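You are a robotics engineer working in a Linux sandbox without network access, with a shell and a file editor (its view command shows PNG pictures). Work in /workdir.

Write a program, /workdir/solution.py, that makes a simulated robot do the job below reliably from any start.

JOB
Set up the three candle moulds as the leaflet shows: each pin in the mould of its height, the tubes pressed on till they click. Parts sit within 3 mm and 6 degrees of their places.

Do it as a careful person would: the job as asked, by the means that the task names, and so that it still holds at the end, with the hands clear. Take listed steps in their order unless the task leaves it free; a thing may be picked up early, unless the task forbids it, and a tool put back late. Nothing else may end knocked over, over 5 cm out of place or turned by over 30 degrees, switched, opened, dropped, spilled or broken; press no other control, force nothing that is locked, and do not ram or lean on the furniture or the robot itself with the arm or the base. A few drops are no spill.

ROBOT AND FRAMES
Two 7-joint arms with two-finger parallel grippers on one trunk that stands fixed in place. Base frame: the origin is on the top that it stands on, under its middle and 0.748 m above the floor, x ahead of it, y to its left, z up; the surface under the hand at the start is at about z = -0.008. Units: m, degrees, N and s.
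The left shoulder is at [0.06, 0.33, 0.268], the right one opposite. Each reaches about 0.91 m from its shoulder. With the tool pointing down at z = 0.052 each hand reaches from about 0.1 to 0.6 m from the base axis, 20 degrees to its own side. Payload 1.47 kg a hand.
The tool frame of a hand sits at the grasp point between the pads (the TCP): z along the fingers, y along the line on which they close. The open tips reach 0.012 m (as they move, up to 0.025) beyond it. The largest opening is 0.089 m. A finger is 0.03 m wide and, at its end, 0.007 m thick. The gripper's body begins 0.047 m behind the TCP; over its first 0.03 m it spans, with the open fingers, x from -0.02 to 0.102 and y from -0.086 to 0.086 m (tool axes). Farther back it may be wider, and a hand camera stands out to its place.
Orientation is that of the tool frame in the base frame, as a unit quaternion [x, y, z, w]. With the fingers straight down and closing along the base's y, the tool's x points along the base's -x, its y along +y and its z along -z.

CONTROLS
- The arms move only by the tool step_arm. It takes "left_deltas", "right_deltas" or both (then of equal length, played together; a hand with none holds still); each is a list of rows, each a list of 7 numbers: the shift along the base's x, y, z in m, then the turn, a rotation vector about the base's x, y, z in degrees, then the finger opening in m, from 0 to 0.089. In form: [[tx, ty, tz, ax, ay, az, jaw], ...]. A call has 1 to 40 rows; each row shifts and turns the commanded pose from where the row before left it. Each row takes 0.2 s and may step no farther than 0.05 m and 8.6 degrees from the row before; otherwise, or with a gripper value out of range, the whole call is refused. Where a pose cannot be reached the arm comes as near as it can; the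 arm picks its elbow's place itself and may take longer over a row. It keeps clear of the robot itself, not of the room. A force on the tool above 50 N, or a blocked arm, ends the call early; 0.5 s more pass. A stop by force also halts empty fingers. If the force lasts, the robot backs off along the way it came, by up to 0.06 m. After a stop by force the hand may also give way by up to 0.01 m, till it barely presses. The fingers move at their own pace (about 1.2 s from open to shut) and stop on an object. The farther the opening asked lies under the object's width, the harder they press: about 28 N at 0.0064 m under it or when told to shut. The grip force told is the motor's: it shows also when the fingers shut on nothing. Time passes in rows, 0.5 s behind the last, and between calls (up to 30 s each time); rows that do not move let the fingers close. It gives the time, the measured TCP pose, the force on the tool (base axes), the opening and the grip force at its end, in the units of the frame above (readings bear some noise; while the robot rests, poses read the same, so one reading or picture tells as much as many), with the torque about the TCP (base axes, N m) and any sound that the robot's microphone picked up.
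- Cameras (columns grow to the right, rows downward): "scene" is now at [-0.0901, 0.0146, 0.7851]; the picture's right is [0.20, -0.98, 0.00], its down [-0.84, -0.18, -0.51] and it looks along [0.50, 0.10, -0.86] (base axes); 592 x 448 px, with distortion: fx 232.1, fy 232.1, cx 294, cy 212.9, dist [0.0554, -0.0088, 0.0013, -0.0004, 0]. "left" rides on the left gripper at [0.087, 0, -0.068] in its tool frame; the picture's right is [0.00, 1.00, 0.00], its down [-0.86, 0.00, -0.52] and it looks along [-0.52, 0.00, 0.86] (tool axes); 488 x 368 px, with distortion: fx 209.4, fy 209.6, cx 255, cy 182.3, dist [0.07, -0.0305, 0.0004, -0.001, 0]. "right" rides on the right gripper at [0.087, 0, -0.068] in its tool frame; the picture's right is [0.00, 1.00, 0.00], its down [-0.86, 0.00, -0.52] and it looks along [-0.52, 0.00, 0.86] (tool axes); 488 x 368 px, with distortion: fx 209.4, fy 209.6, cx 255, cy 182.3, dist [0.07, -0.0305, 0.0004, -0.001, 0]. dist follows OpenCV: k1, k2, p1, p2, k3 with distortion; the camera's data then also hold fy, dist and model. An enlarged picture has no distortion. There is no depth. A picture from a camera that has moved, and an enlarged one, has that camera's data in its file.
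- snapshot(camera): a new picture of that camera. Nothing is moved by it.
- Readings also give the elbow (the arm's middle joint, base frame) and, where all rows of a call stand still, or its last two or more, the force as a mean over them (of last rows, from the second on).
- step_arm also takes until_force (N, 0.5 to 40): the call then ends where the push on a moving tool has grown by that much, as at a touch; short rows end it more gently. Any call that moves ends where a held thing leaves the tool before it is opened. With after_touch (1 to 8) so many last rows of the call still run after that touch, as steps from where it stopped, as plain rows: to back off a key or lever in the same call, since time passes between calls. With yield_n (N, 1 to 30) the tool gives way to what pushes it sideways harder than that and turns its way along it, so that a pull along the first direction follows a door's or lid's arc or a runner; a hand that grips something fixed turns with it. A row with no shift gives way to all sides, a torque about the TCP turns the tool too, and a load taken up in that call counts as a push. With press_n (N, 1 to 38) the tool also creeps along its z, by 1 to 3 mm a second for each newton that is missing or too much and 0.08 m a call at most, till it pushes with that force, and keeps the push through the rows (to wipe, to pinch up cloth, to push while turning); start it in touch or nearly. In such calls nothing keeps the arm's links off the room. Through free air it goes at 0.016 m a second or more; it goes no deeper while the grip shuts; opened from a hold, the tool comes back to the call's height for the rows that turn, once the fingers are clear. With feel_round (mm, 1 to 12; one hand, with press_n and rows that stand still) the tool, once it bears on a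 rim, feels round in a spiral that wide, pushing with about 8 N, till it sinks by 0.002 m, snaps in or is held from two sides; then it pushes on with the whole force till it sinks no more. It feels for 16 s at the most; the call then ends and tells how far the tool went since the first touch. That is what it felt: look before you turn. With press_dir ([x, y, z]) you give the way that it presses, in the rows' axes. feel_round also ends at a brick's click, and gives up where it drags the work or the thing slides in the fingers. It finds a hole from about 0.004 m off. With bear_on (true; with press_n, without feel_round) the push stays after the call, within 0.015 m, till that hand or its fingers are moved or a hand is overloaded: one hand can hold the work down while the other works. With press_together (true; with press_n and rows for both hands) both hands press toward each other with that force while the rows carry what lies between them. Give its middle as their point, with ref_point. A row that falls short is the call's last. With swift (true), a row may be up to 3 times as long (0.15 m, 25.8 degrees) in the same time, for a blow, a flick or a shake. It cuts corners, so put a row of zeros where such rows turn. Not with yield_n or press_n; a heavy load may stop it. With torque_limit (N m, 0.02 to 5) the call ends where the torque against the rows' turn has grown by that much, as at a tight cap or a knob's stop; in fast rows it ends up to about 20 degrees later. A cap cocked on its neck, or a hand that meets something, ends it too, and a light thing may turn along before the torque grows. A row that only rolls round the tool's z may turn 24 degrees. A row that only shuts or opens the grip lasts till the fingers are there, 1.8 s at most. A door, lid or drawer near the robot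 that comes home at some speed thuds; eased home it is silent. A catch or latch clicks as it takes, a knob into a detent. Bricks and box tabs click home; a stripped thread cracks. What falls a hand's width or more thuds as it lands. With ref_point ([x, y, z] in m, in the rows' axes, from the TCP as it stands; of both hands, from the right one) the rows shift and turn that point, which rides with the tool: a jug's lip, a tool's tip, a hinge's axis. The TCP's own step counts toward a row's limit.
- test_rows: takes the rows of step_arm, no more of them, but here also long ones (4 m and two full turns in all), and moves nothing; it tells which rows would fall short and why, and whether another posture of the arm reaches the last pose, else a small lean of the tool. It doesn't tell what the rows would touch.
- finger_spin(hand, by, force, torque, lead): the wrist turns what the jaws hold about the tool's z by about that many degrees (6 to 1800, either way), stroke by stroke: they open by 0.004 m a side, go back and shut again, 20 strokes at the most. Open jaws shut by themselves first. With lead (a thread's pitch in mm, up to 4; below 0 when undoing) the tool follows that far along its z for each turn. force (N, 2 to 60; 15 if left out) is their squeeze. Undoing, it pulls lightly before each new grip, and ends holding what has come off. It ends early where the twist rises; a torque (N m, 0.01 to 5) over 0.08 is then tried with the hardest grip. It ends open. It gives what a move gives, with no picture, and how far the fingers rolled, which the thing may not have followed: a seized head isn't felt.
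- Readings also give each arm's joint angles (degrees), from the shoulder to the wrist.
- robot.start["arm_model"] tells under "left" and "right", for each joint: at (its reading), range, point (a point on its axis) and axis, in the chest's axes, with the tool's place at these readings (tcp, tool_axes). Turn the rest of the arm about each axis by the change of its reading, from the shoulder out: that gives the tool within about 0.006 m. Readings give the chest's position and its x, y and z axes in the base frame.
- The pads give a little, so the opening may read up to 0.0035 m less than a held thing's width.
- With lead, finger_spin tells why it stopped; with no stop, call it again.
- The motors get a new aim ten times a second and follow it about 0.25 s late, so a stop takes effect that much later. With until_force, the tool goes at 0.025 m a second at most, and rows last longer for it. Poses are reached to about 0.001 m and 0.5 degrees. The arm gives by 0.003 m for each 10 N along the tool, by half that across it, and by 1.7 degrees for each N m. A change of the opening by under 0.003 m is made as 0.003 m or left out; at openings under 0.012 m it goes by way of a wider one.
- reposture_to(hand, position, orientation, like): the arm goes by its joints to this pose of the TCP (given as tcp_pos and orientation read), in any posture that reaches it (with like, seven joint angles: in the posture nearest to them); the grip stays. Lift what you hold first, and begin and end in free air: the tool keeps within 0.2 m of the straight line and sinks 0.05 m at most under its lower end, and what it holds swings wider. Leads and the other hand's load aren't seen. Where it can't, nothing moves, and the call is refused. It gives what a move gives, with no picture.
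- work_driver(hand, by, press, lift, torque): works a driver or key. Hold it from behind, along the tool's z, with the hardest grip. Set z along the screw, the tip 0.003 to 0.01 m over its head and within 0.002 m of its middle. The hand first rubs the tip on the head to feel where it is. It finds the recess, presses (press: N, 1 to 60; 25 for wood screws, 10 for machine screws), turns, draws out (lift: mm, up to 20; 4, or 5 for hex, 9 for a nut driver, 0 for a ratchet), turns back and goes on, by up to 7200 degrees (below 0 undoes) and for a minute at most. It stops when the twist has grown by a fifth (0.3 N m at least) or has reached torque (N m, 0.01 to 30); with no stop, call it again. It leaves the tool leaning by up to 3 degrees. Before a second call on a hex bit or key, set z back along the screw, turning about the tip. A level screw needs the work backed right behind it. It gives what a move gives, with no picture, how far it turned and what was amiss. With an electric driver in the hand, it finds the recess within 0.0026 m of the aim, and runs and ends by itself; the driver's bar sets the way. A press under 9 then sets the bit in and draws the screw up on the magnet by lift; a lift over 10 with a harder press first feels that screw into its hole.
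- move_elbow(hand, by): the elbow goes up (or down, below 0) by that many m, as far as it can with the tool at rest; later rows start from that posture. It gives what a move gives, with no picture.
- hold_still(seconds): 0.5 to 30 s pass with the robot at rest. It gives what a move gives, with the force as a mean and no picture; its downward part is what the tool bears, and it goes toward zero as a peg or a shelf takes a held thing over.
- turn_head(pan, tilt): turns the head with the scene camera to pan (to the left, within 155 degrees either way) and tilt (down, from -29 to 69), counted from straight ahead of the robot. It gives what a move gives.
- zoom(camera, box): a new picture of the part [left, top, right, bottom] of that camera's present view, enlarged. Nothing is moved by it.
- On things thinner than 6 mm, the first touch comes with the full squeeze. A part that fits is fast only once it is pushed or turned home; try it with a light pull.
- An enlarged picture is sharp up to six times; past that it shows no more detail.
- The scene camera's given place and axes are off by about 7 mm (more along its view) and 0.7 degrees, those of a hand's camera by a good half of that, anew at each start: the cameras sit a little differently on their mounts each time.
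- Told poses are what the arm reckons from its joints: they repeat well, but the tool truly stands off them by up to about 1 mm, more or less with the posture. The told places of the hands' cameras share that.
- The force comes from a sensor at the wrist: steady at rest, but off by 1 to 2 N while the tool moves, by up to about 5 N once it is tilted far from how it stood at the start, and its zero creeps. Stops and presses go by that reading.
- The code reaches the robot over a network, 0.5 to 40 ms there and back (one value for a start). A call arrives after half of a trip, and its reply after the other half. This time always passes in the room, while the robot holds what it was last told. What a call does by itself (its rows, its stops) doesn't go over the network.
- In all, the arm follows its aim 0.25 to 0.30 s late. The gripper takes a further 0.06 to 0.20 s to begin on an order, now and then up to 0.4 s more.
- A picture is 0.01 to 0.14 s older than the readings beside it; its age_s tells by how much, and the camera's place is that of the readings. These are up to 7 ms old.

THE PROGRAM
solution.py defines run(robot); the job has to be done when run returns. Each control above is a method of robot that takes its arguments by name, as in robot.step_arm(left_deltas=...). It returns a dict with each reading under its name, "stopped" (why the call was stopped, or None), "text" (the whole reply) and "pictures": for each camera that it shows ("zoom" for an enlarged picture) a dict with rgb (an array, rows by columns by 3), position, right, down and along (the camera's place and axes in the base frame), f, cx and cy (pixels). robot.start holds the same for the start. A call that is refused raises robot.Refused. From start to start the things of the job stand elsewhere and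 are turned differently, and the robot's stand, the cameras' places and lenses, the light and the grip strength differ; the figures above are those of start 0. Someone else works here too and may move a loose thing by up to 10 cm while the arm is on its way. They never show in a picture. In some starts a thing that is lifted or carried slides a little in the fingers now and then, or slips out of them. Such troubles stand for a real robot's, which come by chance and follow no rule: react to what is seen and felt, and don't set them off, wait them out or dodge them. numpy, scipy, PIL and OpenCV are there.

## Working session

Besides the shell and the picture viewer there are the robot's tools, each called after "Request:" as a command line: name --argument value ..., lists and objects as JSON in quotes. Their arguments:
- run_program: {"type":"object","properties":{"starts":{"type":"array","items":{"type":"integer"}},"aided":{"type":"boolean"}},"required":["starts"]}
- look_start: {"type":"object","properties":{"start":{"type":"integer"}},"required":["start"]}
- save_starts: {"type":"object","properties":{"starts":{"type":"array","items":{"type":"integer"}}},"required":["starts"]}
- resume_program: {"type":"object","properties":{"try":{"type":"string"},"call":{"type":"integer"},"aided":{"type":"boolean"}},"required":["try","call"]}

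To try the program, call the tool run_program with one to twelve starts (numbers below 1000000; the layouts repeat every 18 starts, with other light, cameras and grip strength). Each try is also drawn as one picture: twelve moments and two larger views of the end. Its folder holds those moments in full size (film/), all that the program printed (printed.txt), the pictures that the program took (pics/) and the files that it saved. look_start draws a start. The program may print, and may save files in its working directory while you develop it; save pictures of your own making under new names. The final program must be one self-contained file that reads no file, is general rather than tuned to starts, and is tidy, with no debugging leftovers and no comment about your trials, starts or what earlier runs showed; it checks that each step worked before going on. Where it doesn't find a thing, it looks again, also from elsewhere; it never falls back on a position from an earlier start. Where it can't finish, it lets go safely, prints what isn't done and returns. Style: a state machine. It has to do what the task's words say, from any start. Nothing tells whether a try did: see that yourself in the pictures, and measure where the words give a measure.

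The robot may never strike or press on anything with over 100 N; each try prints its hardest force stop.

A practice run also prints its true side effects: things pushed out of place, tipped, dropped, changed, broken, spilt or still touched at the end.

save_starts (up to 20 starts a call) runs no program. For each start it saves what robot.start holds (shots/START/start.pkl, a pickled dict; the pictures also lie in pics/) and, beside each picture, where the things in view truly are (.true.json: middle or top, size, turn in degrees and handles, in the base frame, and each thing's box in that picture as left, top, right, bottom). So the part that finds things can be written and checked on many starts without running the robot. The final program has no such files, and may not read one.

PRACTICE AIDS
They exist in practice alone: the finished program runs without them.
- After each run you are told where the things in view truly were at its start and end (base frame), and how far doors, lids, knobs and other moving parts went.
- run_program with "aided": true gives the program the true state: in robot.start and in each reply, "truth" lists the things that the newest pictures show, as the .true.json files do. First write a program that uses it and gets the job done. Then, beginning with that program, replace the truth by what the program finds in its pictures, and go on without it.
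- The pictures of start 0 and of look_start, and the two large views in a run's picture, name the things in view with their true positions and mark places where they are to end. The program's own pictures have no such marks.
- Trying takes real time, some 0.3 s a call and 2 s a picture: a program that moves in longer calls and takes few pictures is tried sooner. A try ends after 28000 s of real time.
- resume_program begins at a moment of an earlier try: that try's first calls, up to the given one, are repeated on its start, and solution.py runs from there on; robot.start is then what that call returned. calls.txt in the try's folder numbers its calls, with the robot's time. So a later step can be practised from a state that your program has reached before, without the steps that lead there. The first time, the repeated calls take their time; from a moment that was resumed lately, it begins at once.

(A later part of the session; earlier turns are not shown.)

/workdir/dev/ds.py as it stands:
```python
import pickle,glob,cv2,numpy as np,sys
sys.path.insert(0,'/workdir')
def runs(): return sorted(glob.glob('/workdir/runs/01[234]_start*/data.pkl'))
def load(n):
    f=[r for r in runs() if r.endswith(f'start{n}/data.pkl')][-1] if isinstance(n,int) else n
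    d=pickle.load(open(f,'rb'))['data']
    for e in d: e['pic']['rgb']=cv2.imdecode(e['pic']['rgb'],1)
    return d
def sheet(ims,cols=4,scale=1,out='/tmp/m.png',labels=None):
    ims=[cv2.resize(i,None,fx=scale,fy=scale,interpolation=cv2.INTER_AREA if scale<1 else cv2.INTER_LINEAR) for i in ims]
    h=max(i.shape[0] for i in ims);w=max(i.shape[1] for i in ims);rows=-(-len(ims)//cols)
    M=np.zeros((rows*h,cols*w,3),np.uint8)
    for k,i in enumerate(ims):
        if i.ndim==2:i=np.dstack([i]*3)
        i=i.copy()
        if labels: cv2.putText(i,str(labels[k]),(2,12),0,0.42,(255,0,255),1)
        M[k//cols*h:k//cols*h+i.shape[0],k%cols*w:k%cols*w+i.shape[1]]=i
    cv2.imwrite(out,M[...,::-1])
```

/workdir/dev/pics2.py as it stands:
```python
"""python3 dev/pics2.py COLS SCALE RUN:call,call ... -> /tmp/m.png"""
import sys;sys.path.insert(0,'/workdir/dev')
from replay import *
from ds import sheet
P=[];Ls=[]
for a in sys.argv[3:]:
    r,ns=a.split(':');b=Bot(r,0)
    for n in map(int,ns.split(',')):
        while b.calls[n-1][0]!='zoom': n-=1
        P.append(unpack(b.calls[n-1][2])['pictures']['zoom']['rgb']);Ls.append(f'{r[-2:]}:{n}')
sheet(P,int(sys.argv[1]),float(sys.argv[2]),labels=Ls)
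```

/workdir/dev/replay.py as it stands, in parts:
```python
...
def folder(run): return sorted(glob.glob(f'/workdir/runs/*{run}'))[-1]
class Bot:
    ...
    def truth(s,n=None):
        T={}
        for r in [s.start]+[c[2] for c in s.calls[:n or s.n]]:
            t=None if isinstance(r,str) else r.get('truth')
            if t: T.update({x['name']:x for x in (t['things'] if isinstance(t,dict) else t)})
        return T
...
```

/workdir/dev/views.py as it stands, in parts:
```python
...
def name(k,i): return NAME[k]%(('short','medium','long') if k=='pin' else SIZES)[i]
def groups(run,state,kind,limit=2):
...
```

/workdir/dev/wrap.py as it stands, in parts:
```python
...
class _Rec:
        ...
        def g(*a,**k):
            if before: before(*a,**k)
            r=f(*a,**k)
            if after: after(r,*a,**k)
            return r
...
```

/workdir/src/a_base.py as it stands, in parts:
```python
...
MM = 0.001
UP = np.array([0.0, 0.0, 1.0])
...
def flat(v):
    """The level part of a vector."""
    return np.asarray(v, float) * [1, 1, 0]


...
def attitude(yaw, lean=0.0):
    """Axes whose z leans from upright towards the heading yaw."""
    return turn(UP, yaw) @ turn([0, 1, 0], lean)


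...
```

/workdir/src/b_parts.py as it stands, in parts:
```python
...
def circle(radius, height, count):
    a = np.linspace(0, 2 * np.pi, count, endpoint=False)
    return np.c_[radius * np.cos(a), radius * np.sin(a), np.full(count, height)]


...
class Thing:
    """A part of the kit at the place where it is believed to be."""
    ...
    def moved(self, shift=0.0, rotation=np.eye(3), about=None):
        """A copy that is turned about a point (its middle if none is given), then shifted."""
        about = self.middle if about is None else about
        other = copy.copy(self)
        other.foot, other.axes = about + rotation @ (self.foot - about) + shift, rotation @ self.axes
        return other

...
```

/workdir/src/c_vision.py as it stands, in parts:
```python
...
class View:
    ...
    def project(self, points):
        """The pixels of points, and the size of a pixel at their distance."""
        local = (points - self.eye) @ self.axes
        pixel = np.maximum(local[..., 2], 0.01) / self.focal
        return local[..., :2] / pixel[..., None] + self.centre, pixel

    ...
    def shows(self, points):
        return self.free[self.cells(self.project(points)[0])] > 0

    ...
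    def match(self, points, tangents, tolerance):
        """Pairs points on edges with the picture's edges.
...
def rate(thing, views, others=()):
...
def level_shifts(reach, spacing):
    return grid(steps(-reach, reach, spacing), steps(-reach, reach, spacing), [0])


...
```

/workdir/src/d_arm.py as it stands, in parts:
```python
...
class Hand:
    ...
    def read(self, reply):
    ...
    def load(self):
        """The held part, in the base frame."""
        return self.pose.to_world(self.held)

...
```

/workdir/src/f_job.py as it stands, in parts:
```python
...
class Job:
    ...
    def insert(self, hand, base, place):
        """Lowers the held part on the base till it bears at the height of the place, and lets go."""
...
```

```bash
cd /workdir && dev/L 046_start141 270 330 200
```

```text
 #270 552.2 l repo [373.6 127.7 321.7] yaw -118 [35 -19 4 121 -10 80 -77] F [-0.3 -0.2 -0.1] w 88.4/0 
 sight small pin [231.8 238.9 -4.1] tilt 86.9 sc 0.35 err [1.8 -2.1 -4.1] ttilt 90 moved [2.5 -3.5 -2. ]
 cand large pin [336.7 112.6 48.6] tilt 3.3 sc 0.43 err [-142.3 -116.4 48.6] ttilt 90 
 cand large pin [481.9 229.3 -1.8] tilt 91.0 sc 0.35 err [2.9 0.3 -1.8] ttilt 90 new
 #272 583.9 l repo [481.7 229.8 75.3] yaw -158 [17 8 -3 136 1 37 -145] F [-0.3 -0.3 -0.3] w 88.4/0 
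 #274 585.2 l step [482. 229.2 126.5] yaw -158 F [-0.3 -0.4 -0.5] w 88.4/0 
 #275 587.9 l repo [481.9 229.4 121.5] yaw -58 [17 2 -4 134 0 44 -45] F [-0.2 -0.3 -0.2] w 88.4/0 
 #276 588.9 l step [482.1 229.2 76.3] yaw -58 F [0.0 -0.3 0.1] w 88.4/0 
 study large pin [477.7 228.4 -1.8] tilt 90.9 sc 0.56 err [-1.3 -0.6 -1.8] ttilt 90
== PICK ('pin' 0) t 588.9 cpu 165
 grasp cost 1.90 spare 18
 #278 594.6 l step [481.9 229.6 126.3] yaw -58 F [-0.2 -0.1 -0.4] w 88.4/0 
 #279 597.8 l repo [279. 16.7 258.4] yaw 25 [53 -22 2 135 1 62 79] F [-0.4 -0.4 -0.3] w 88.4/0 
 #280 599.9 l repo [370.8 -113.3 470.7] yaw 31 [54 -22 2 135 6 0 75] F [-0.4 -0.4 -1.0] w 88.4/0 
 #281 603.9 l repo [353.2 -54.6 332.9] yaw 31 [52 -22 4 136 160 0 -78] F [-0.8 -0.2 -0.6] w 88.4/0 
 #282 606.0 l repo [248.1 176.5 252.5] yaw 34 [55 -22 0 135 165 -62 -85] F [-0.4 -0.3 -0.1] w 88.4/0 
 #283 608.1 l repo [265.8 258.2 131.2] yaw 110 [86 -22 -54 148 156 -49 -19] F [-0.5 -0.3 -0.1] w 88.4/0 
 #284 609.5 l step [265.8 258.2 131.2] yaw 110 F [-0.5 -0.2 0.0] w 59.5/0 
 sight small pin [230.3 239.5 -4.1] tilt 86.9 sc 0.42 err [0.3 -1.5 -4.1] ttilt 90 moved [-1.5 0.6 0. ]
 grasp cost 1.89 spare 18
 #286 612.8 l repo [265.7 256.7 66.5] yaw 26 [110 -17 -79 151 151 -36 -99] F [-0.5 0.0 -0.3] w 59.5/0 
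 sight small pin [226.9 239.4 -4.3] tilt 87.3 sc 0.51 err [-3.1 -1.6 -4.3] ttilt 90 moved [-3.5 -0.1 -0.2]
 study small pin [229.7 240.9 -0.6] tilt 87.1 sc 0.56 err [-0.3 -0.1 -0.6] ttilt 90
 sight small pin [229.8 240.9 -0.6] tilt 87.0 sc 0.56 err [-0.2 -0.1 -0.6] ttilt 90 moved [0. 0. -0.]
 grasp cost 1.97 spare 18
 #288 619.3 l step [265.7 256.6 66.6] yaw 26 F [-0.6 -0.2 -0.2] w 21.8/0 
 #289 622.7 l step? [264.9 257.9 34.4] yaw 25 F [-0.6 0.0 0.2] w 21.8/0 TOUCH 
 #290 623.5 l step [265. 258.1 34.3] yaw 25 F [-0.5 -0.1 3.6] w 21.8/0 
 #291 624.5 l step [264.8 257.1 80.3] yaw 25 F [-0.7 -0.2 -0.1] w 21.8/0 
PRINT Setback in PICK: the fingers did not get round the small pin.
== LET_GO ('pin' 0) t 624.5 cpu 172
 #292 626.0 l step [265.2 257.6 199.9] yaw 25 F [-0.5 -0.1 -0.1] w 21.8/0 
== PICK ('pin' 2) t 626.0 cpu 172
 grasp cost 2.59 spare 18
 #293 628.8 l repo [247.8 176.4 252. ] yaw 34 [56 -22 -1 135 165 -62 -85] F [-0.1 -0.4 -0.1] w 21.8/0 
 #294 630.9 l repo [353. -54.6 333.4] yaw 31 [53 -22 3 135 161 0 -80] F [-0.8 -0.6 -0.7] w 21.8/0 
 #295 634.9 l repo [371. -113.6 470.6] yaw 31 [54 -22 1 135 3 0 78] F [-0.6 -0.4 -0.4] w 21.8/0 
 #296 637.8 l repo [278.8 16.2 257.4] yaw 25 [52 -22 2 135 1 62 79] F [-0.2 -0.4 -0.2] w 21.8/0 
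 #297 641.5 l repo [425.5 212. 129.8] yaw -83 [20 -8 -2 143 0 44 -65] F [-0.7 -0.1 -0.3] w 21.8/0 
 #298 643.9 l step [425.7 211.9 130.7] yaw -83 F [-0.4 -0.3 -0.1] w 59.5/0 
 sight large pin [478.6 227.1 -1.7] tilt 91.3 sc 0.44 err [-0.4 -1.9 -1.7] ttilt 90 moved [1. -1.3 0.1]
 grasp cost 2.64 spare 18
 #300 647.3 l repo [436.5 213.7 65.3] yaw -162 [21 3 -4 144 0 33 -145] F [-0.4 -0.4 0.2] w 59.5/0 
 sight large pin [480.9 228.9 -1.8] tilt 91.6 sc 0.60 err [1.9 -0.1 -1.8] ttilt 90 moved [2.3 1.8 -0.1]
 study None
 sight large pin [480.4 228.7 -4. ] tilt 92.1 sc 0.55 err [1.4 -0.3 -4. ] ttilt 90 moved [-0.6 -0.2 -2.3]
 grasp cost 2.52 spare 18
 #302 654.6 l step [436.5 213.7 65.3] yaw -162 F [-0.4 -0.3 -0.3] w 21.8/0 
 #303 658.5 l step? [429.4 211.6 34.1] yaw -162 F [-0.3 -0.3 0.1] w 21.8/0 TOUCH 
 #304 659.3 l step [429.3 211.6 34. ] yaw -162 F [-1.2 -0.4 2.6] w 21.8/0 
 #305 660.3 l step [427.8 212.4 80.4] yaw -162 F [-0.2 0.0 -0.3] w 21.8/0 
PRINT Setback in PICK: the fingers did not get round the large pin.
== LET_GO ('pin' 2) t 660.3 cpu 180
 #306 661.9 l step [428.3 212.4 199.8] yaw -162 F [-0.3 -0.2 -0.5] w 21.8/0 
== PICK ('pin' 0) t 661.9 cpu 180
 grasp cost 2.37 spare 18
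 #307 666.4 l repo [347.7 560.8 330.7] yaw -59 [-129 13 101 100 -12 106 -86] F [-0.4 -0.5 -0.9] w 21.8/0 
 #308 671.3 r repo [264.5 257.5 177.4] yaw 105 [69 32 3 81 -2 67 -34] F [-0.2 -0.2 0.1] w 50.0/0 
 #309 672.3 r step [265.7 258. 131.7] yaw 105 F [-0.2 -0.1 0.0] w 50.0/0 
 #310 673.3 r step [265.6 257.8 131.6] yaw 105 F [-0.1 -0.2 0.2] w 59.8/0 
 sight small pin [229.4 240.7 -0.6] tilt 87.3 sc 0.39 err [-0.6 -0.3 -0.6] ttilt 90 moved [-0.4 -0.2 -0. ]
 grasp cost 2.39 spare 18
 #312 676.5 r repo [264.8 257.8 66.3] yaw 25 [71 40 0 88 0 53 46] F [-0.3 -0.2 0.0] w 59.8/0 
 sight small pin [229.6 240.6 -0.6] tilt 87.3 sc 0.72 err [-0.4 -0.4 -0.6] ttilt 90 moved [0.2 -0.1 -0. ]
 study small pin [229.4 240.5 -1.4] tilt 86.9 sc 0.52 err [-0.6 -0.5 -1.4] ttilt 90
 sight small pin [229.4 240.5 -1.4] tilt 86.7 sc 0.52 err [-0.6 -0.5 -1.4] ttilt 90 moved [0. 0. -0.]
 grasp cost 2.34 spare 18
 #314 683.8 r step [265. 257.2 66.3] yaw 25 F [0.0 -0.1 -0.2] w 22.1/0 
 #315 687.4 r step? [264.1 258.4 34.4] yaw 27 F [-0.2 0.1 0.3] w 22.1/0 TOUCH 
 #316 688.2 r step [264.2 258. 34.4] yaw 27 F [-0.1 0.8 1.9] w 22.1/0 
 #317 689.1 r step [264.5 257. 79.7] yaw 26 F [-0.2 0.0 -0.2] w 22.1/0 
PRINT Setback in PICK: the fingers did not get round the small pin.
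== LET_GO ('pin' 0) t 689.1 cpu 188
 #318 690.9 r step [264.5 257.7 200.5] yaw 26 F [0.1 -0.2 0.1] w 22.1/0 
== PICK ('pin' 2) t 690.9 cpu 188
 grasp cost 2.79 spare 18
 #319 694.9 r repo [428.8 212. 131.2] yaw 118 [54 42 3 72 -2 66 -61] F [-0.2 -0.3 0.2] w 22.1/0 
 #320 696.3 r step [428.8 211.9 131.2] yaw 118 F [-0.3 -0.2 0.1] w 59.8/0 
 sight large pin [482.1 227.3 -4.1] tilt 91.9 sc 0.54 err [3.1 -1.7 -4.1] ttilt 90 moved [1.7 -1.4 -0.1]
 grasp cost 2.75 spare 18
 #322 699.5 r repo [430. 211.8 66.4] yaw -163 [54 47 2 75 -2 58 -140] F [-0.2 -0.2 0.3] w 59.8/0 
 sight large pin [483.8 229.8 -4.3] tilt 91.3 sc 0.47 err [4.8 0.8 -4.3] ttilt 90 moved [1.8 2.4 -0.1]
 study large pin [477.7 228.7 2. ] tilt 86.3 sc 0.58 err [-1.3 -0.3 2. ] ttilt 90
 sight large pin [478.2 228.8 1.8] tilt 86.9 sc 0.59 err [-0.8 -0.2 1.8] ttilt 90 moved [0.5 0.1 -0.2]
 grasp cost 3.18 spare 18
 #324 706.7 r step [430.1 211.8 66.4] yaw -163 F [0.1 -0.2 0.3] w 22.1/0 
 #325 710.4 r step? [436.9 215.4 34.1] yaw -161 F [0.3 0.1 0.8] w 22.1/0 TOUCH 
 #326 711.2 r step [436.9 215.1 34.1] yaw -161 F [0.0 0.8 2.4] w 22.1/1 
 #327 712.2 r step [435.8 214.3 77.2] yaw -161 F [-1.1 -0.1 -0.6] w 22.1/0 
PRINT Setback in PICK: the fingers did not get round the large pin.
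== LET_GO ('pin' 2) t 712.2 cpu 195
 #328 714.0 r step [436.3 214.6 200. ] yaw -161 F [-0.2 0.0 -0.1] w 22.1/0 
== PICK ('pin' 0) t 714.0 cpu 196
 grasp cost 2.59 spare 18
 #329 719.4 r repo [347.5 -561.8 330.6] yaw 59 [-130 12 100 100 -11 106 -86] F [-0.5 0.1 0.2] w 22.1/0 
 #330 723.9 l repo [278.8 17.6 257.8] yaw 25 [53 -22 2 135 1 62 79] F [-0.1 -0.2 -0.3] w 21.8/0 
```

```bash
cd /workdir && python dev/pics2.py 3 1.0 046_start141:285,287,299,301,313,323 && echo ok
```

```text
ok
```

View /tmp/m.png

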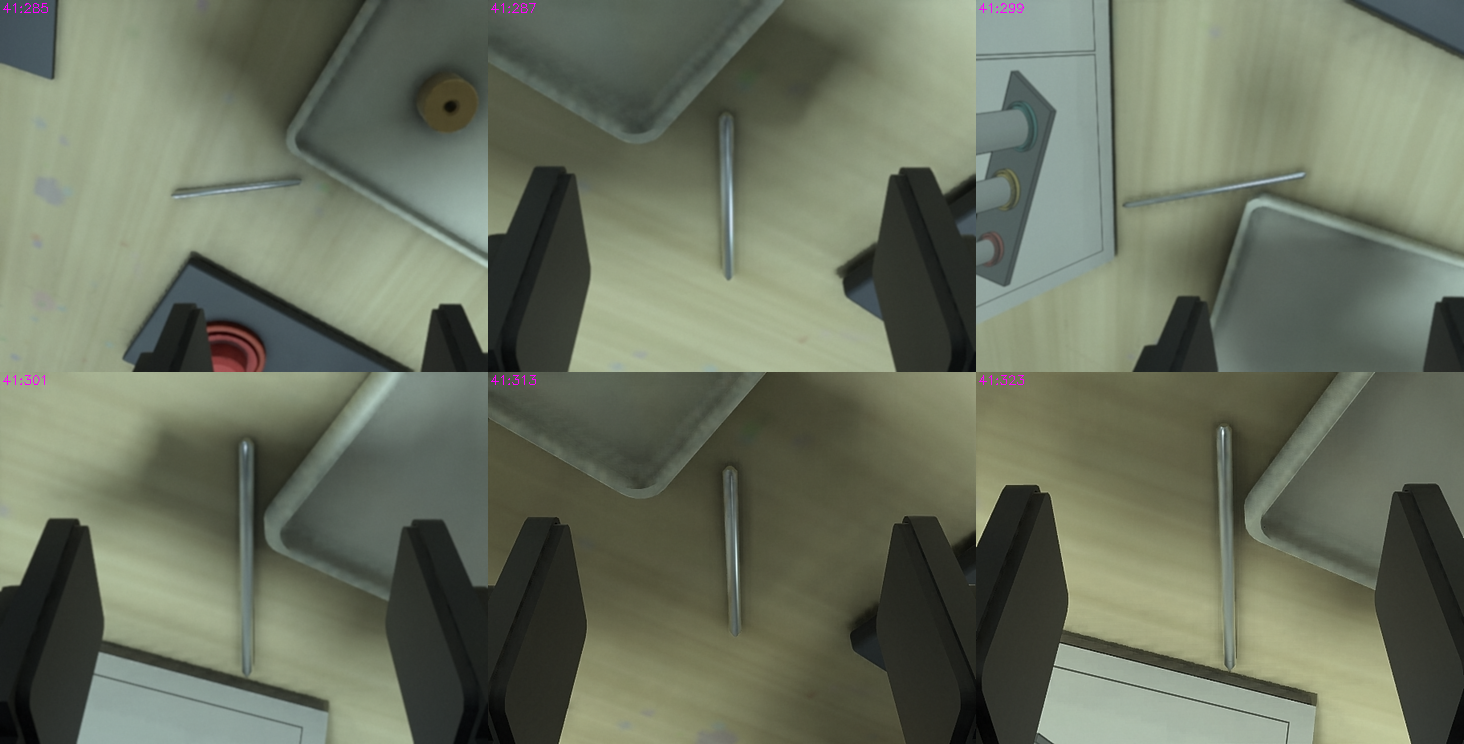

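```bash
cd /workdir && dev/L 046_start133 314 320 150; dev/L 046_start133 327 332 150;  dev/L 046_start143 416 421 150; dev/L 046_start143 434 439 150; dev/L 046_start145 268 273 150; dev/L 046_start145 289 294 150
```

```text
 sight small pin [321. 219.5 -4. ] tilt 88.6 sc 0.44 err [-1. -0.5 -1. ] ttilt 90 moved [1.8 0.8 0. ]
 grasp cost 2.27 spare 18
 #315 614.3 l repo [296.5 203.9 59.1] yaw -148 [28 -20 0 169 0 31 -120] F [0.0 -0.4 -0.1] w 60.0/0 
 sight small pin [322.7 220.2 -4. ] tilt 88.6 sc 0.33 err [0.7 0.2 -1. ] ttilt 90 moved [1.7 0.8 -0. ]
 study small pin [321. 219.2 -2.1] tilt 91.0 sc 0.52 err [-1. -0.8 0.9] ttilt 90
 sight small pin [321.1 219.2 -2.1] tilt 90.7 sc 0.52 err [-0.9 -0.8 0.9] ttilt 90 moved [0. 0. 0.]
 grasp cost 2.03 spare 18
 #317 621.3 l step [296.9 203.9 59.3] yaw -147 F [-0.1 -0.1 0.0] w 22.0/0 
 #318 625.3 l step? [298.1 202.1 27.1] yaw -144 F [-0.2 0.0 0.3] w 22.0/0 TOUCH 
 #319 626.0 l step [297.9 201.9 27. ] yaw -144 F [0.9 0.8 2.3] w 22.0/0 
 #320 627.0 l step [296.7 203.2 75.9] yaw -144 F [0.0 0.1 -0.2] w 22.0/0 
PRINT Setback in PICK: the fingers did not get round the small pin.
== LET_GO ('pin' 0) t 627.0 cpu 140
 #327 642.8 r repo [294.3 202.8 62.4] yaw -145 [63 33 3 100 -2 47 -148] F [-0.3 -0.5 0.2] w 60.0/0 
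 sight small pin [320.9 219.2 -2.1] tilt 91.1 sc 0.30 err [-1.1 -0.8 0.9] ttilt 90 moved [2.6 0.2 -0. ]
 study small pin [320.9 219.4 -5. ] tilt 87.5 sc 0.38 err [-1.1 -0.6 -2. ] ttilt 90
 sight small pin [321.1 219.3 -5.4] tilt 88.3 sc 0.33 err [-0.9 -0.7 -2.4] ttilt 90 moved [0.1 -0.1 -0.4]
 grasp cost 2.84 spare 18
 #329 649.2 r step [294.5 202.8 62.6] yaw -145 F [-0.3 -0.2 0.3] w 22.0/0 
 #330 653.0 r step? [298.3 202.6 25.8] yaw -144 F [-0.3 -0.5 0.6] w 22.0/0 TOUCH 
 #331 653.7 r step [298.4 202.7 25.8] yaw -144 F [-0.5 -0.7 2.3] w 22.0/0 
 #332 654.8 r step [297.3 201.5 70.7] yaw -144 F [-0.2 -0.2 0.6] w 22.0/0 
PRINT Setback in PICK: the fingers did not get round the small pin.
== LET_GO ('pin' 0) t 654.8 cpu 147
 sight small pin [209.8 8. -9.7] tilt 92.0 sc 0.57 err [-3.2 -1. -1.7] ttilt 90 moved [-3.2 -0. -0.1]
 study small pin [212.7 8.4 -7.1] tilt 85.0 sc 0.57 err [-0.3 -0.6 0.9] ttilt 90
 sight small pin [212.8 8.4 -7.1] tilt 84.8 sc 0.57 err [-0.2 -0.6 0.9] ttilt 90 moved [0. -0. 0.]
 grasp cost 3.68 spare 9
 #417 1083.7 l step [251.6 13.3 55.4] yaw 8 F [0.4 -0.6 0.2] w 13.6/0 
 #418 1087.9 l step? [251.4 13.5 15.3] yaw 7 F [0.6 -0.6 0.2] w 13.6/0 
 #419 1089.8 l step [251.8 12.7 18.4] yaw 7 F [0.4 -0.4 2.4] w 0.0/20 row 1 (left hand): the held thing left the tool; the commanded pose is now 
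 #420 1091.0 l step [251.7 12.8 18.3] yaw 7 F [0.3 -0.6 0.3] w 12.7/0 
 #421 1092.0 l step [251.3 13.8 75.7] yaw 8 F [0.6 -0.7 0.3] w 12.7/0 
PRINT Setback in PICK: the fingers did not get round the small pin.
== LET_GO ('pin' 0) t 1092.0 cpu 442
 #434 1120.1 r step [252.2 9.9 59.8] yaw 7 F [1.0 -0.8 1.0] w 60.1/0 
 #435 1121.9 r step [252.1 9.9 59.8] yaw 7 F [1.1 -0.8 0.9] w 12.7/0 
 #436 1125.9 r step? [253. 9. 16.3] yaw 7 F [1.0 -0.7 0.4] w 12.7/0 
 #437 1127.7 r step [253.5 9.7 18.4] yaw 7 F [0.9 -0.8 1.9] w 0.0/23 row 1 (right hand): the held thing left the tool; the commanded pose is no 
 #438 1128.8 r step [253.4 9.7 18.3] yaw 7 F [1.0 -0.6 0.6] w 12.7/0 
 #439 1129.8 r step [252.9 8.8 75.3] yaw 7 F [1.1 -0.8 0.5] w 12.7/0 
PRINT Setback in PICK: the fingers did not get round the small pin.
== LET_GO ('pin' 0) t 1129.8 cpu 450
 #268 597.5 l repo [163.6 54.1 90.2] yaw 43 [67 -20 3 162 2 38 111] F [-0.3 -0.9 -0.2] w 59.6/0 
 #269 598.2 l step [162.7 54.1 68.8] yaw 43 F [-0.1 -1.4 -0.2] w 59.6/0 
 #270 600.1 l step [162.1 54.7 68.9] yaw 43 F [-0.6 -0.3 -0.1] w 12.3/0 
 #271 603.4 l step? [164. 53.5 39.3] yaw 43 F [-0.4 0.1 0.9] w 12.3/0 TOUCH 
 #272 604.2 l step [164.2 53.4 39.3] yaw 43 F [-0.4 1.0 2.9] w 12.3/0 
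 #273 605.1 l step [163.2 54.4 82.8] yaw 43 F [-0.6 -0.8 0.4] w 12.3/0 
PRINT Setback in PICK: the fingers did not get round the large pin.
== LET_GO ('pin' 2) t 605.1 cpu 168
 sight large pin [123. 16. 7.7] tilt 91.8 sc 0.67 err [-4. -2. -3.3] ttilt 90 moved [-3.2 -0.1 0.2]
 study large pin [126.3 18.3 11.5] tilt 90.5 sc 0.72 err [-0.7 0.3 0.5] ttilt 90
 sight large pin [126.3 18.3 11.5] tilt 90.5 sc 0.72 err [-0.7 0.3 0.5] ttilt 90 moved [-0. -0. -0.]
 grasp cost 4.28 spare 18
 #290 643.4 r repo [165.5 54.9 74.8] yaw 43 [68 2 7 143 0 35 32] F [0.6 -1.0 -0.2] w 60.1/0 
 #291 644.9 r step [165.5 55.1 74.9] yaw 43 F [0.4 -1.2 -0.2] w 22.0/0 
 #292 648.6 r step? [165.4 55.9 40.1] yaw 44 F [0.5 -1.0 0.0] w 22.0/0 TOUCH 
 #293 649.4 r step [165.4 56. 40.1] yaw 44 F [0.4 -1.5 2.8] w 22.0/0 
 #294 650.3 r step [165.7 54. 89.1] yaw 43 F [0.3 -0.7 -0.4] w 22.0/0 
PRINT Setback in PICK: the fingers did not get round the large pin.
== LET_GO ('pin' 2) t 650.3 cpu 180
```

```bash
cd /workdir && python dev/pics2.py 3 1.0 046_start133:314,316 046_start143:414,416 046_start145:287,289 && echo ok; grep -n "tray" shots/0/*.true.json | head -3; python - <<'E'
import json,glob
for s in range(0,18):
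    fs=glob.glob(f'/workdir/shots/{s}/**/*scene*.true.json',recursive=True)
    d=json.load(open(fs[0]))
    th=d if isinstance(d,list) else d.get('things',d)
    print(s,[ (t['name'],t.get('size'),t.get('turn')) for t in th if 'tray' in t['name']])
E
```

```text
ok
0 [('tube tray', [0.242, 0.231, 0.012], None), ('plug tray', [0.244, 0.214, 0.019], None)]
1 [('tube tray', [0.262, 0.22, 0.012], None)]
2 [('tube tray', [0.273, 0.217, 0.011], None)]
3 [('tube tray', [0.262, 0.225, 0.011], None)]
4 [('tube tray', [0.269, 0.214, 0.01], None), ('plug tray', [0.234, 0.206, 0.019], None)]
5 [('tube tray', [0.244, 0.211, 0.012], None)]
6 [('tube tray', [0.279, 0.205, 0.012], None)]
7 [('tube tray', [0.25, 0.212, 0.01], None)]
8 [('tube tray', [0.261, 0.216, 0.011], None)]
9 [('tube tray', [0.268, 0.205, 0.012], None)]
10 [('tube tray', [0.274, 0.226, 0.011], None)]
11 [('tube tray', [0.242, 0.238, 0.011], None)]
12 [('tube tray', [0.282, 0.204, 0.011], None)]
13 [('tube tray', [0.268, 0.206, 0.012], None)]
14 [('tube tray', [0.248, 0.215, 0.011], None)]
15 [('tube tray', [0.254, 0.221, 0.011], None), ('plug tray', [0.251, 0.221, 0.02], None)]
16 [('tube tray', [0.258, 0.206, 0.012], None)]
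17 [('tube tray', [0.253, 0.211, 0.011], None)]grep: shots/0/*.true.json: No such file or directory
```

View /tmp/m.png

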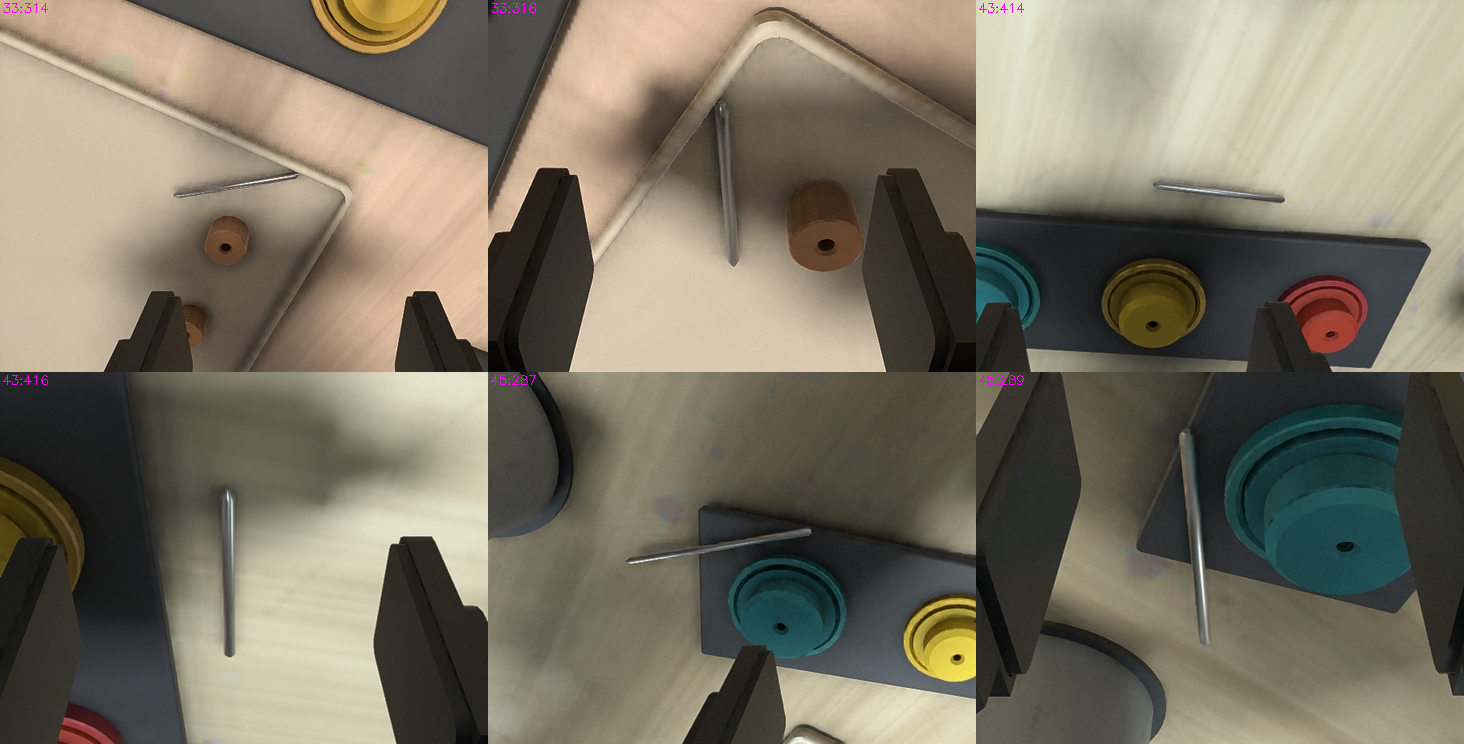

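```bash
cd /workdir && sed -n 1,215p src/c_vision.py
```

```text
# ------------------------------------------------------------------ gripper

FULL_OPENING = 0.089

# Low and high corners, in tool axes, of boxes round the gripper's body, its camera and the wrist.
BODY_BOXES = np.array([[[-40, -65, -160], [40, 65, -60]], [[20, -50, -130], [115, 50, -47]],
                       [[-50, -50, -300], [50, 50, -150]]]) * MM


class Pose(NamedTuple):
    """The place and the axes of a tool."""

    tcp: np.ndarray
    axes: np.ndarray

    def shifted(self, shift):
        return Pose(self.tcp + shift, self.axes)

    def backed(self, distance):
        return self.shifted(-distance * self.axes[:, 2])

    def at_height(self, height):
        return self.shifted(UP * (height - self.tcp[2]))

    def no_lower(self, height):
        return self.at_height(max(height, self.tcp[2]))

    def rolled(self, degrees):
        return Pose(self.tcp, self.axes @ turn(UP, degrees))

    def to_world(self, thing):
        return thing.moved(self.tcp, self.axes, np.zeros(3))

    def to_tool(self, thing):
        return thing.moved(-self.tcp, self.axes.T, self.tcp)


def finger_reach(jaw):
    """How far the fingertips stand out beyond the TCP; their linkage swings on an arc."""
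    return np.sqrt(0.055 ** 2 - (jaw / 2 - 0.009) ** 2) - 0.030


def finger_boxes(jaw):
    """Low and high corners, in tool axes, of boxes round the fingers."""
    boxes = np.array([[[-15, 0, -45], [15, 7, 0]], [[-15, 0, -45], [15, 14, -9]],
                      [[-16, 0, -64], [16, 30, -42]], [[-18, 8, -100], [18, 56, -56]]]) * MM
    boxes += [0, jaw / 2, finger_reach(jaw)]
    return np.vstack([boxes, np.sort(boxes * [1, -1, 1], axis=1)])


def corners(box):
    return grid(*box.T)


# ------------------------------------------------------------------- seeing

DIRECTIONS = 12
TILE = 0.08
FIXED = 1e-4


def ramp(value, low, high):
    return np.clip((value - low) / (high - low), 0, 1)


def find_edges(rgb):
    """Sub-pixel places and normal angles of a picture's sharp edges."""
    image = rgb.astype(np.float32)
    level = cv2.GaussianBlur(image, (0, 0), 4) + 40
    image = cv2.GaussianBlur(image, (0, 0), 1.1)
    du, dv = (cv2.Sobel(image, -1, *order, scale=1 / 8) / level for order in ((1, 0), (0, 1)))
    straight, diagonal = (du * du - dv * dv).mean(2), (2 * du * dv).mean(2)
    normal, strength = np.arctan2(diagonal, straight) / 2, np.sqrt(np.hypot(straight, diagonal))
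    rows, columns = np.indices(strength.shape, dtype=np.float32)
    cos, sin = np.cos(normal), np.sin(normal)
    far_back, back, ahead, far_ahead = (cv2.remap(strength, columns + t * cos, rows + t * sin, cv2.INTER_LINEAR)
                                        for t in (-3, -1, 1, 3))
    grain = max(2.5 * np.percentile(strength, 35), 0.005)
    crest = (strength > back) & (strength >= ahead) & (strength - np.minimum(far_back, far_ahead) > grain)
    _, chain, stats, _ = cv2.connectedComponentsWithStats(crest.astype(np.uint8))
    crest &= stats[chain, cv2.CC_STAT_AREA] >= 6
    offset = 0.5 * (back - ahead)[crest] / (back + ahead - 2 * strength - 1e-9)[crest]
    return np.c_[columns[crest] + offset * cos[crest], rows[crest] + offset * sin[crest]], normal[crest]


def find_colours(rgb):
    """For each colour of the kit, how well each pixel goes with it (0 to 1)."""
    r, g, b = np.log(cv2.blur(rgb.astype(np.float32), (3, 3)) + 8).transpose(2, 0, 1)
    warm, blue = r - g, b - g
    red = ramp(warm + 0.3 * blue, 0.2, 0.4)
    yellow = ramp(-blue, 0.35, 0.55) * (1 - red)
    teal = ramp(-warm, 0.13, 0.28)
    grey = (1 - red) * (1 - teal) * ramp(blue, -0.65, -0.4)
    brown = ramp(warm - 0.5 * blue, -0.1, 0.25) * (1 - red) * ramp(blue, -0.85, -0.65)
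    return np.array([red, yellow, teal, grey, brown, np.ones_like(red)])


def edge_keys(pixels, normals):
    """Coordinates in which edges are near each other if both their places and their ways are."""
    return np.c_[pixels, 8 * np.cos(2 * normals), 8 * np.sin(2 * normals)]


class View:
    """An enlarged picture of a hand's camera, with its edges and colours."""

    def __init__(self, picture, mount_error, pose, jaw):
        self.rgb = np.asarray(picture["rgb"])
        self.focal, self.centre = picture["f"], np.array([picture["cx"], picture["cy"]])
        self.told_eye = np.array(picture["position"])
        self.told_axes = Rotation.from_matrix(np.c_[picture["right"], picture["down"], picture["along"]]).as_matrix()
        self.correct(mount_error)
        self.free = np.zeros(self.rgb.shape[:2], np.uint8)
        self.free[3:-3, 3:-3] = 1
        for box in finger_boxes(jaw) + [[-0.7 * MM], [0.7 * MM]]:
            pixels = self.project(pose.tcp + corners(box) @ pose.axes.T)[0]
            cv2.fillConvexPoly(self.free, cv2.convexHull(pixels.round().astype(np.int32)), 0)
        self.edges, self.normals = find_edges(self.rgb)
        self.tree = cKDTree(edge_keys(self.edges, self.normals))
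        self.colours = find_colours(self.rgb)

    def correct(self, mount_error):
        """Allows for the camera's shift and turn on its mount, given in its own axes."""
        self.eye = self.told_eye + self.told_axes @ mount_error[:3]
        self.axes = self.told_axes @ cv2.Rodrigues(mount_error[3:])[0]

    def distances(self):
        """For each direction, the pixels from every point to the next edge that runs that way."""
        maps = []
        rows, columns = self.cells(self.edges)
        for index in range(DIRECTIONS):
            near = np.abs(wrap(np.degrees(self.normals) - 180 * index / DIRECTIONS, 180)) < 18
            blank = np.ones_like(self.free)
            blank[rows[near], columns[near]] = 0
            maps.append(cv2.distanceTransform(blank, cv2.DIST_L2, 3))
        return np.array(maps)

    def project(self, points):
        """The pixels of points, and the size of a pixel at their distance."""
        local = (points - self.eye) @ self.axes
        pixel = np.maximum(local[..., 2], 0.01) / self.focal
        return local[..., :2] / pixel[..., None] + self.centre, pixel

    def cells(self, pixels):
        height, width = self.free.shape
        whole = (pixels + 0.5).astype(int)
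        return np.clip(whole[..., 1], 0, height - 1), np.clip(whole[..., 0], 0, width - 1)

    def shows(self, points):
        return self.free[self.cells(self.project(points)[0])] > 0

    def unhidden(self, points, others):
        clear = np.ones(len(points), bool)
        for other in others:
            clear &= ~other.hides(points, self.eye)
        return clear

    def trace(self, points, tangents):
        """Pixels, normal angles and pixel sizes of points on edges."""
        pixels, size = self.project(points)
        way = self.project(points + 0.1 * MM * tangents)[0] - pixels
        return pixels, np.arctan2(way[:, 0], -way[:, 1]), size

    def match(self, points, tangents, tolerance):
        """Pairs points on edges with the picture's edges.

        Gives how well each one is met (0 to 1), how far its edge lies off across
        its way (m), and the direction in space that this is measured along.
        """
        pixels, normals, size = self.trace(points, tangents)
        distance, index = self.tree.query(edge_keys(pixels, normals))
        across = np.c_[np.cos(normals), np.sin(normals)]
        offset = ((np.vstack([self.edges, self.centre])[index] - pixels) * across).sum(1) * size
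        slope = np.c_[across, -((pixels - self.centre) * across).sum(1) / self.focal] @ self.axes.T
        return np.exp(-(np.maximum(distance - 0.7, 0) / np.maximum(tolerance / size, 1.3)) ** 2), offset, slope

    def visible_outline(self, thing, others):
        points, tangents = thing.outline(self.eye)
        seen = self.shows(points) & self.unhidden(points, others)
        return points[seen], tangents[seen]

    def scan(self, thing, shifts, tolerance, others):
        """Sums and counts of edge and colour agreement for the thing at each of the shifts."""
        origin, size = self.project(thing.middle)
        offsets = (self.project(thing.middle + shifts)[0] - origin)[:, None]
        points, tangents = thing.outline(self.eye)
        chosen = np.flatnonzero(self.unhidden(points, others))[::1 + len(points) // 90]
        pixels, normals, _ = self.trace(points[chosen], tangents[chosen])
        ways = np.round(normals / np.pi * DIRECTIONS).astype(int) % DIRECTIONS
        edge_cells = self.cells(pixels + offsets)
        spots = thing.to_world(thing.shape.paint)
        clear = self.unhidden(spots, others)
        paint_cells = self.cells(self.project(spots[clear])[0] + offsets)
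        edges = np.maximum(1 - (self.distances[(ways, *edge_cells)] / max(tolerance / size, 2)) ** 2, 0)
        paint = self.colours[(thing.shape.colours[clear], *paint_cells)]
        edge_free, paint_free = self.free[edge_cells], self.free[paint_cells]
        return np.array([(edges * edge_free).sum(1), edge_free.sum(1), (paint * paint_free).sum(1), paint_free.sum(1)])


def rating(edges, edge_count, paint, paint_count):
    """How well a thing is seen (0 to 1), from sums and counts of edge and colour agreement."""
    return edges / (edge_count + 8) * ramp((paint + 1) / (paint_count + 1), 0.15, 0.7)


def rate(thing, views, others=()):
    totals = np.zeros(4)
    for view in views:
        met = view.match(*view.visible_outline(thing, others), 0.7 * MM)[0]
        paint = thing.to_world(thing.shape.paint)
        seen = view.shows(paint) & view.unhidden(paint, others)
        painted = view.colours[(thing.shape.colours, *view.cells(view.project(paint)[0]))][seen]
        totals += met.sum(), len(met), painted.sum(), len(painted)
    return float(rating(*totals))
```

```bash
cd /workdir && cat dev/views.py dev/pics2.py; grep -n "^def \|^class " src/a_base.py src/b_parts.py; sed -n '/^def level_shifts/,/^def /p;/^def grid/,/^def /p;/^def steps/,/^def /p' src/*.py | head -40; head -30 src/a_base.py
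```

```text
"""groups(run, state, kind) -> list of (key, [View], truth, call numbers), without a replay"""
import sys,re;sys.path.insert(0,'dev')
from replay import *
G={'__name__':'s'};exec(source(),G);globals().update({k:v for k,v in G.items() if k!='__name__'})
NAME={'plug':'%s mould plug','tube':'%s mould tube','cap':'%s centring cap','pin':'%s wick pin'}
def name(k,i): return NAME[k]%(('short','medium','long') if k=='pin' else SIZES)[i]
def groups(run,state,kind,limit=2):
    b=Bot(run,0);me=[];cur=None;out=[]
    for l in open(folder(run)+'/log.txt'):
        if 'mount error' in l:
            v=[float(x) for x in re.findall(r'-?\d+\.?\d*',l)];me.append(np.r_[np.array(v[:3])/1000,np.radians(v[3:])])
        if l.startswith('=='):
            m=re.match(r"== (\w+) \('(\w+)', (\d)",l);cur=None
            if state=='SURVEY' and l.startswith('== SURVEY'): cur=(None,[]);out[:]=[cur]
            if m and m[1]==state and m[2]==kind: cur=((kind,int(m[3])),[]);out.append(cur)
        m=re.match(r'\s+#(\d+) zoom (\w)',l)
        if m and cur: cur[1].append((int(m[1]),m[2]))
    for key,calls in out:
        views=[]
        for n,h in calls[:limit] if limit>0 else calls[limit:]:
            side={'l':'left','r':'right'}[h];r=unpack(b.calls[n-1][2]);q=next(c[2] for c in b.calls[n-1::-1] if not isinstance(c[2],str) and side+'_tcp_pos' in c[2])
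            views.append(View(r['pictures']['zoom'],me[-2:][h=='r'],Pose(np.array(q[side+'_tcp_pos']),Rotation.from_quat(q[side+'_orientation']).as_matrix()),q[side+'_grip_width']))
        if views: yield key,views,b.truth(calls[0 if limit>0 else -1][0]),[n for n,_ in calls]
def true_thing(key,T):
    x=T[name(*key)];s=T['mould plate']['size'][0]/.28;t=Thing(*key,np.zeros(3),attitude(x['yaw']),s);return t.moved(x['centre']-t.middle)
"""python3 dev/pics2.py COLS SCALE RUN:call,call ... -> /tmp/m.png"""
import sys;sys.path.insert(0,'/workdir/dev')
from replay import *
from ds import sheet
P=[];Ls=[]
for a in sys.argv[3:]:
    r,ns=a.split(':');b=Bot(r,0)
    for n in map(int,ns.split(',')):
        while b.calls[n-1][0]!='zoom': n-=1
        P.append(unpack(b.calls[n-1][2])['pictures']['zoom']['rgb']);Ls.append(f'{r[-2:]}:{n}')
sheet(P,int(sys.argv[1]),float(sys.argv[2]),labels=Ls)
src/a_base.py:26:def length(v):
src/a_base.py:30:def unit(v):
src/a_base.py:34:def flat(v):
src/a_base.py:39:def turn(axis, degrees):
src/a_base.py:44:def rotation_vector(matrix):
src/a_base.py:48:def angle(a, b):
src/a_base.py:53:def turn_between(first, second):
src/a_base.py:58:def swing(a, b):
src/a_base.py:63:def heading(v):
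src/a_base.py:67:def wrap(degrees, period=360.0):
src/a_base.py:71:def attitude(yaw, lean=0.0):
src/a_base.py:76:def pointing_down(yaw, tilt=0.0):
src/a_base.py:81:def grid(*axes):
src/a_base.py:86:def steps(low, high, step):
src/b_parts.py:17:def circle(radius, height, count):
src/b_parts.py:22:def straight_edges(bars):
src/b_parts.py:32:class Shape:
src/b_parts.py:78:class PlateShape:
src/b_parts.py:102:def shape_of(kind, size):
src/b_parts.py:124:class Thing:
def grid(*axes):
    """All combinations of the values given for each coordinate, one a row."""
    return np.stack(np.meshgrid(*axes, indexing="ij"), -1).reshape(-1, len(axes)).astype(float)


def steps(low, high, step):
def steps(low, high, step):
    """Even steps from low to high, none longer than step."""
    return np.linspace(low, high, int(np.ceil(abs(high - low) / step - 1e-9)) + 1)


# ------------------------------------------------------------------- parts

KINDS = ("plug", "pin", "tube", "cap")
SIZES = ("small", "medium", "large")
RED, YELLOW, TEAL, GREY, BROWN, MIRROR = range(6)

# Proportions of the kit in mm; its scale is measured on the plate.
TUBE_RADIUS = (17.0, 20.0, 23.0)
TUBE_LENGTH = (50.0, 65.0, 80.0)
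RING_PITCH = 92.0
PLATE_HALF = (140.0, 45.0)
PLATE_THICKNESS = 10.0


def circle(radius, height, count):
def level_shifts(reach, spacing):
    return grid(steps(-reach, reach, spacing), steps(-reach, reach, spacing), [0])


# --------------------------------------------------------------- searching

RESTING = freedom((20, 20, 4), (6, 6, 30))
UPRIGHT = freedom((20, 20, 2), (FIXED, FIXED, 30))

# The ways in which each kind may lie on a level top, as (heading, lean).
REST_POSES = {
    "plug": [(0, 0), (0, 180)] + [(yaw, 114) for yaw in range(0, 360, 24)],
    "pin": [(0, 0)] + [(yaw, 90) for yaw in range(0, 180, 6)],
    "tube": [(0, 0)] + [(yaw, 90) for yaw in range(0, 180, 10)],
"""Sets up three candle moulds on their plate: plugs, pins, tubes, caps.

The parts are found by matching their outlines to the edges in the hand
cameras' pictures. A state machine takes one part after the other from where
it lies to its place, and looks again before and after every contact.
"""
import collections
import contextlib
import copy
import enum
import functools
import itertools
from typing import NamedTuple

import cv2
import numpy as np
from scipy.spatial import cKDTree
from scipy.spatial.transform import Rotation

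MM = 0.001
UP = np.array([0.0, 0.0, 1.0])


# ---------------------------------------------------------------- geometry

def length(v):
    return float(np.linalg.norm(v))


def unit(v):
```

```bash
cd /workdir && sed -n '/^class Thing/,$p' src/b_parts.py | sed -n 1,90p | grep -n "def \|self\.[a-z_]* *[=,]" | head -40; cat > dev/rims.py <<'E'
import sys;sys.path.insert(0,'dev')
from views import *
from ds import sheet
def rims(part,views,table,H=11.5*MM):
    spots = flat(part.middle) + UP * (table + H) + level_shifts(part.height / 2 + 0.04, 2 * MM)
    spots = spots[cKDTree(flat(part.hull)).query(flat(spots))[0] > 4 * MM]
    tang=circle(1,0,24)[:12]
    P,T=np.repeat(spots,12,0),np.tile(tang,(len(spots),1))
    ok=np.min([v.match(P,T,1.5*MM)[0]*v.shows(P) for v in views],0)>0.4
    return np.unique(P[ok],axis=0)
P=[];Ls=[]
for run in sys.argv[2:]:
  for key,views,T,ns in groups(run,'PICK',sys.argv[1],-2):
    if len(views)<2: continue
    x=T.get(name(*key))
    if x is None: continue
    log=open(folder(run)+'/log.txt').read()
    plate=T.get('mould plate')
    if key[0]=='pin' and x['centre'][2]>0.018: continue
    table=float(re.findall(r'table (-?[\d.]+)',log)[-1])*MM if re.findall(r'table (-?[\d.]+)',log) else None
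    if table is None:
        b=Bot(run,0);pl=next(b.truth(n)['mould plate'] for n in range(5,60) if 'mould plate' in b.truth(n));table=pl['centre'][2]-pl['size'][2]/2
    t=Thing(*key,np.zeros(3),np.eye(3),1.0)
    if key[0]=='pin':
        gs=[Thing(*key,np.zeros(3),attitude(y,90),1.0) for y in range(0,180,3)]
        t=max((g.moved(x['centre']-g.middle) for g in gs),key=lambda g:rate(g,views))
    else: t=t.moved(x['centre']-t.middle)
    r=rims(t,views,table)
    im=np.ascontiguousarray(views[1].rgb.copy())
    for p in views[1].project(r)[0]: cv2.circle(im,tuple(int(v) for v in p),3,(255,0,0),-1)
    P.append(im);Ls.append(f'{run[-3:]}:{ns[-1]} {len(r)}');print(run,ns,round(table*1000,1),len(r))
sheet(P[:30],6,0.55,labels=Ls[:30])
E
python dev/rims.py pin 046_start141 046_start133 046_start143 046_start145 046_start142 046_start144 | tr '\n' ';'
```

```text
4:    def __init__(self, kind, size, foot, axes, scale):
5:        self.kind, self.size, self.scale = kind, size, scale
6:        self.foot, self.axes = np.array(foot, float), axes
7:        self.shape = shape_of(kind, size)
8:        self.score = 0.0
10:    def __str__(self):
14:    def key(self):
15:        return self.kind, self.size
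18:    def axis(self):
22:    def radius(self):
26:    def height(self):
30:    def middle(self):
34:    def top(self):
38:    def hull(self):
42:    def lies(self):
46:    def to_world(self, points):
49:    def to_own(self, points):
52:    def moved(self, shift=0.0, rotation=np.eye(3), about=None):
59:    def facing(self, direction):
65:    def outline(self, eye):
69:    def hides(self, points, eye):
046_start141 [212, 214] -1.6 556;046_start141 [285, 287] -1.6 187;046_start141 [299, 301] -1.6 280;046_start141 [311, 313] -1.6 171;046_start141 [321, 323] -1.6 391;046_start141 [336, 338] -1.6 141;046_start141 [576, 578] -1.6 255;046_start141 [590, 592] -1.6 304;046_start141 [600, 605] -1.6 317;046_start141 [619, 621] -1.6 276;046_start133 [226, 228] -8.5 700;046_start133 [314, 316] -8.5 399;046_start133 [326, 328] -8.5 324;046_start133 [338, 340] -8.5 350;046_start143 [414, 416] -9.6 399;046_start143 [428, 431] -9.6 320;046_start143 [443, 446] -9.6 298;046_start143 [630, 632] -9.6 91;046_start145 [244, 250, 255, 257, 259, 264] -1.0 495;046_start145 [279, 281, 283, 285, 287, 289] -1.0 443;046_start145 [301, 303, 305, 311, 316, 318] -1.0 546;046_start145 [362, 364] -1.0 383;046_start145 [406, 408] -1.0 293;046_start142 [279, 282] -3.5 389;046_start142 [460, 462] -3.5 161;046_start144 [249, 251] -8.3 278;046_start144 [288, 290] -8.3 241;046_start144 [296, 298] -8.3 342;
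```

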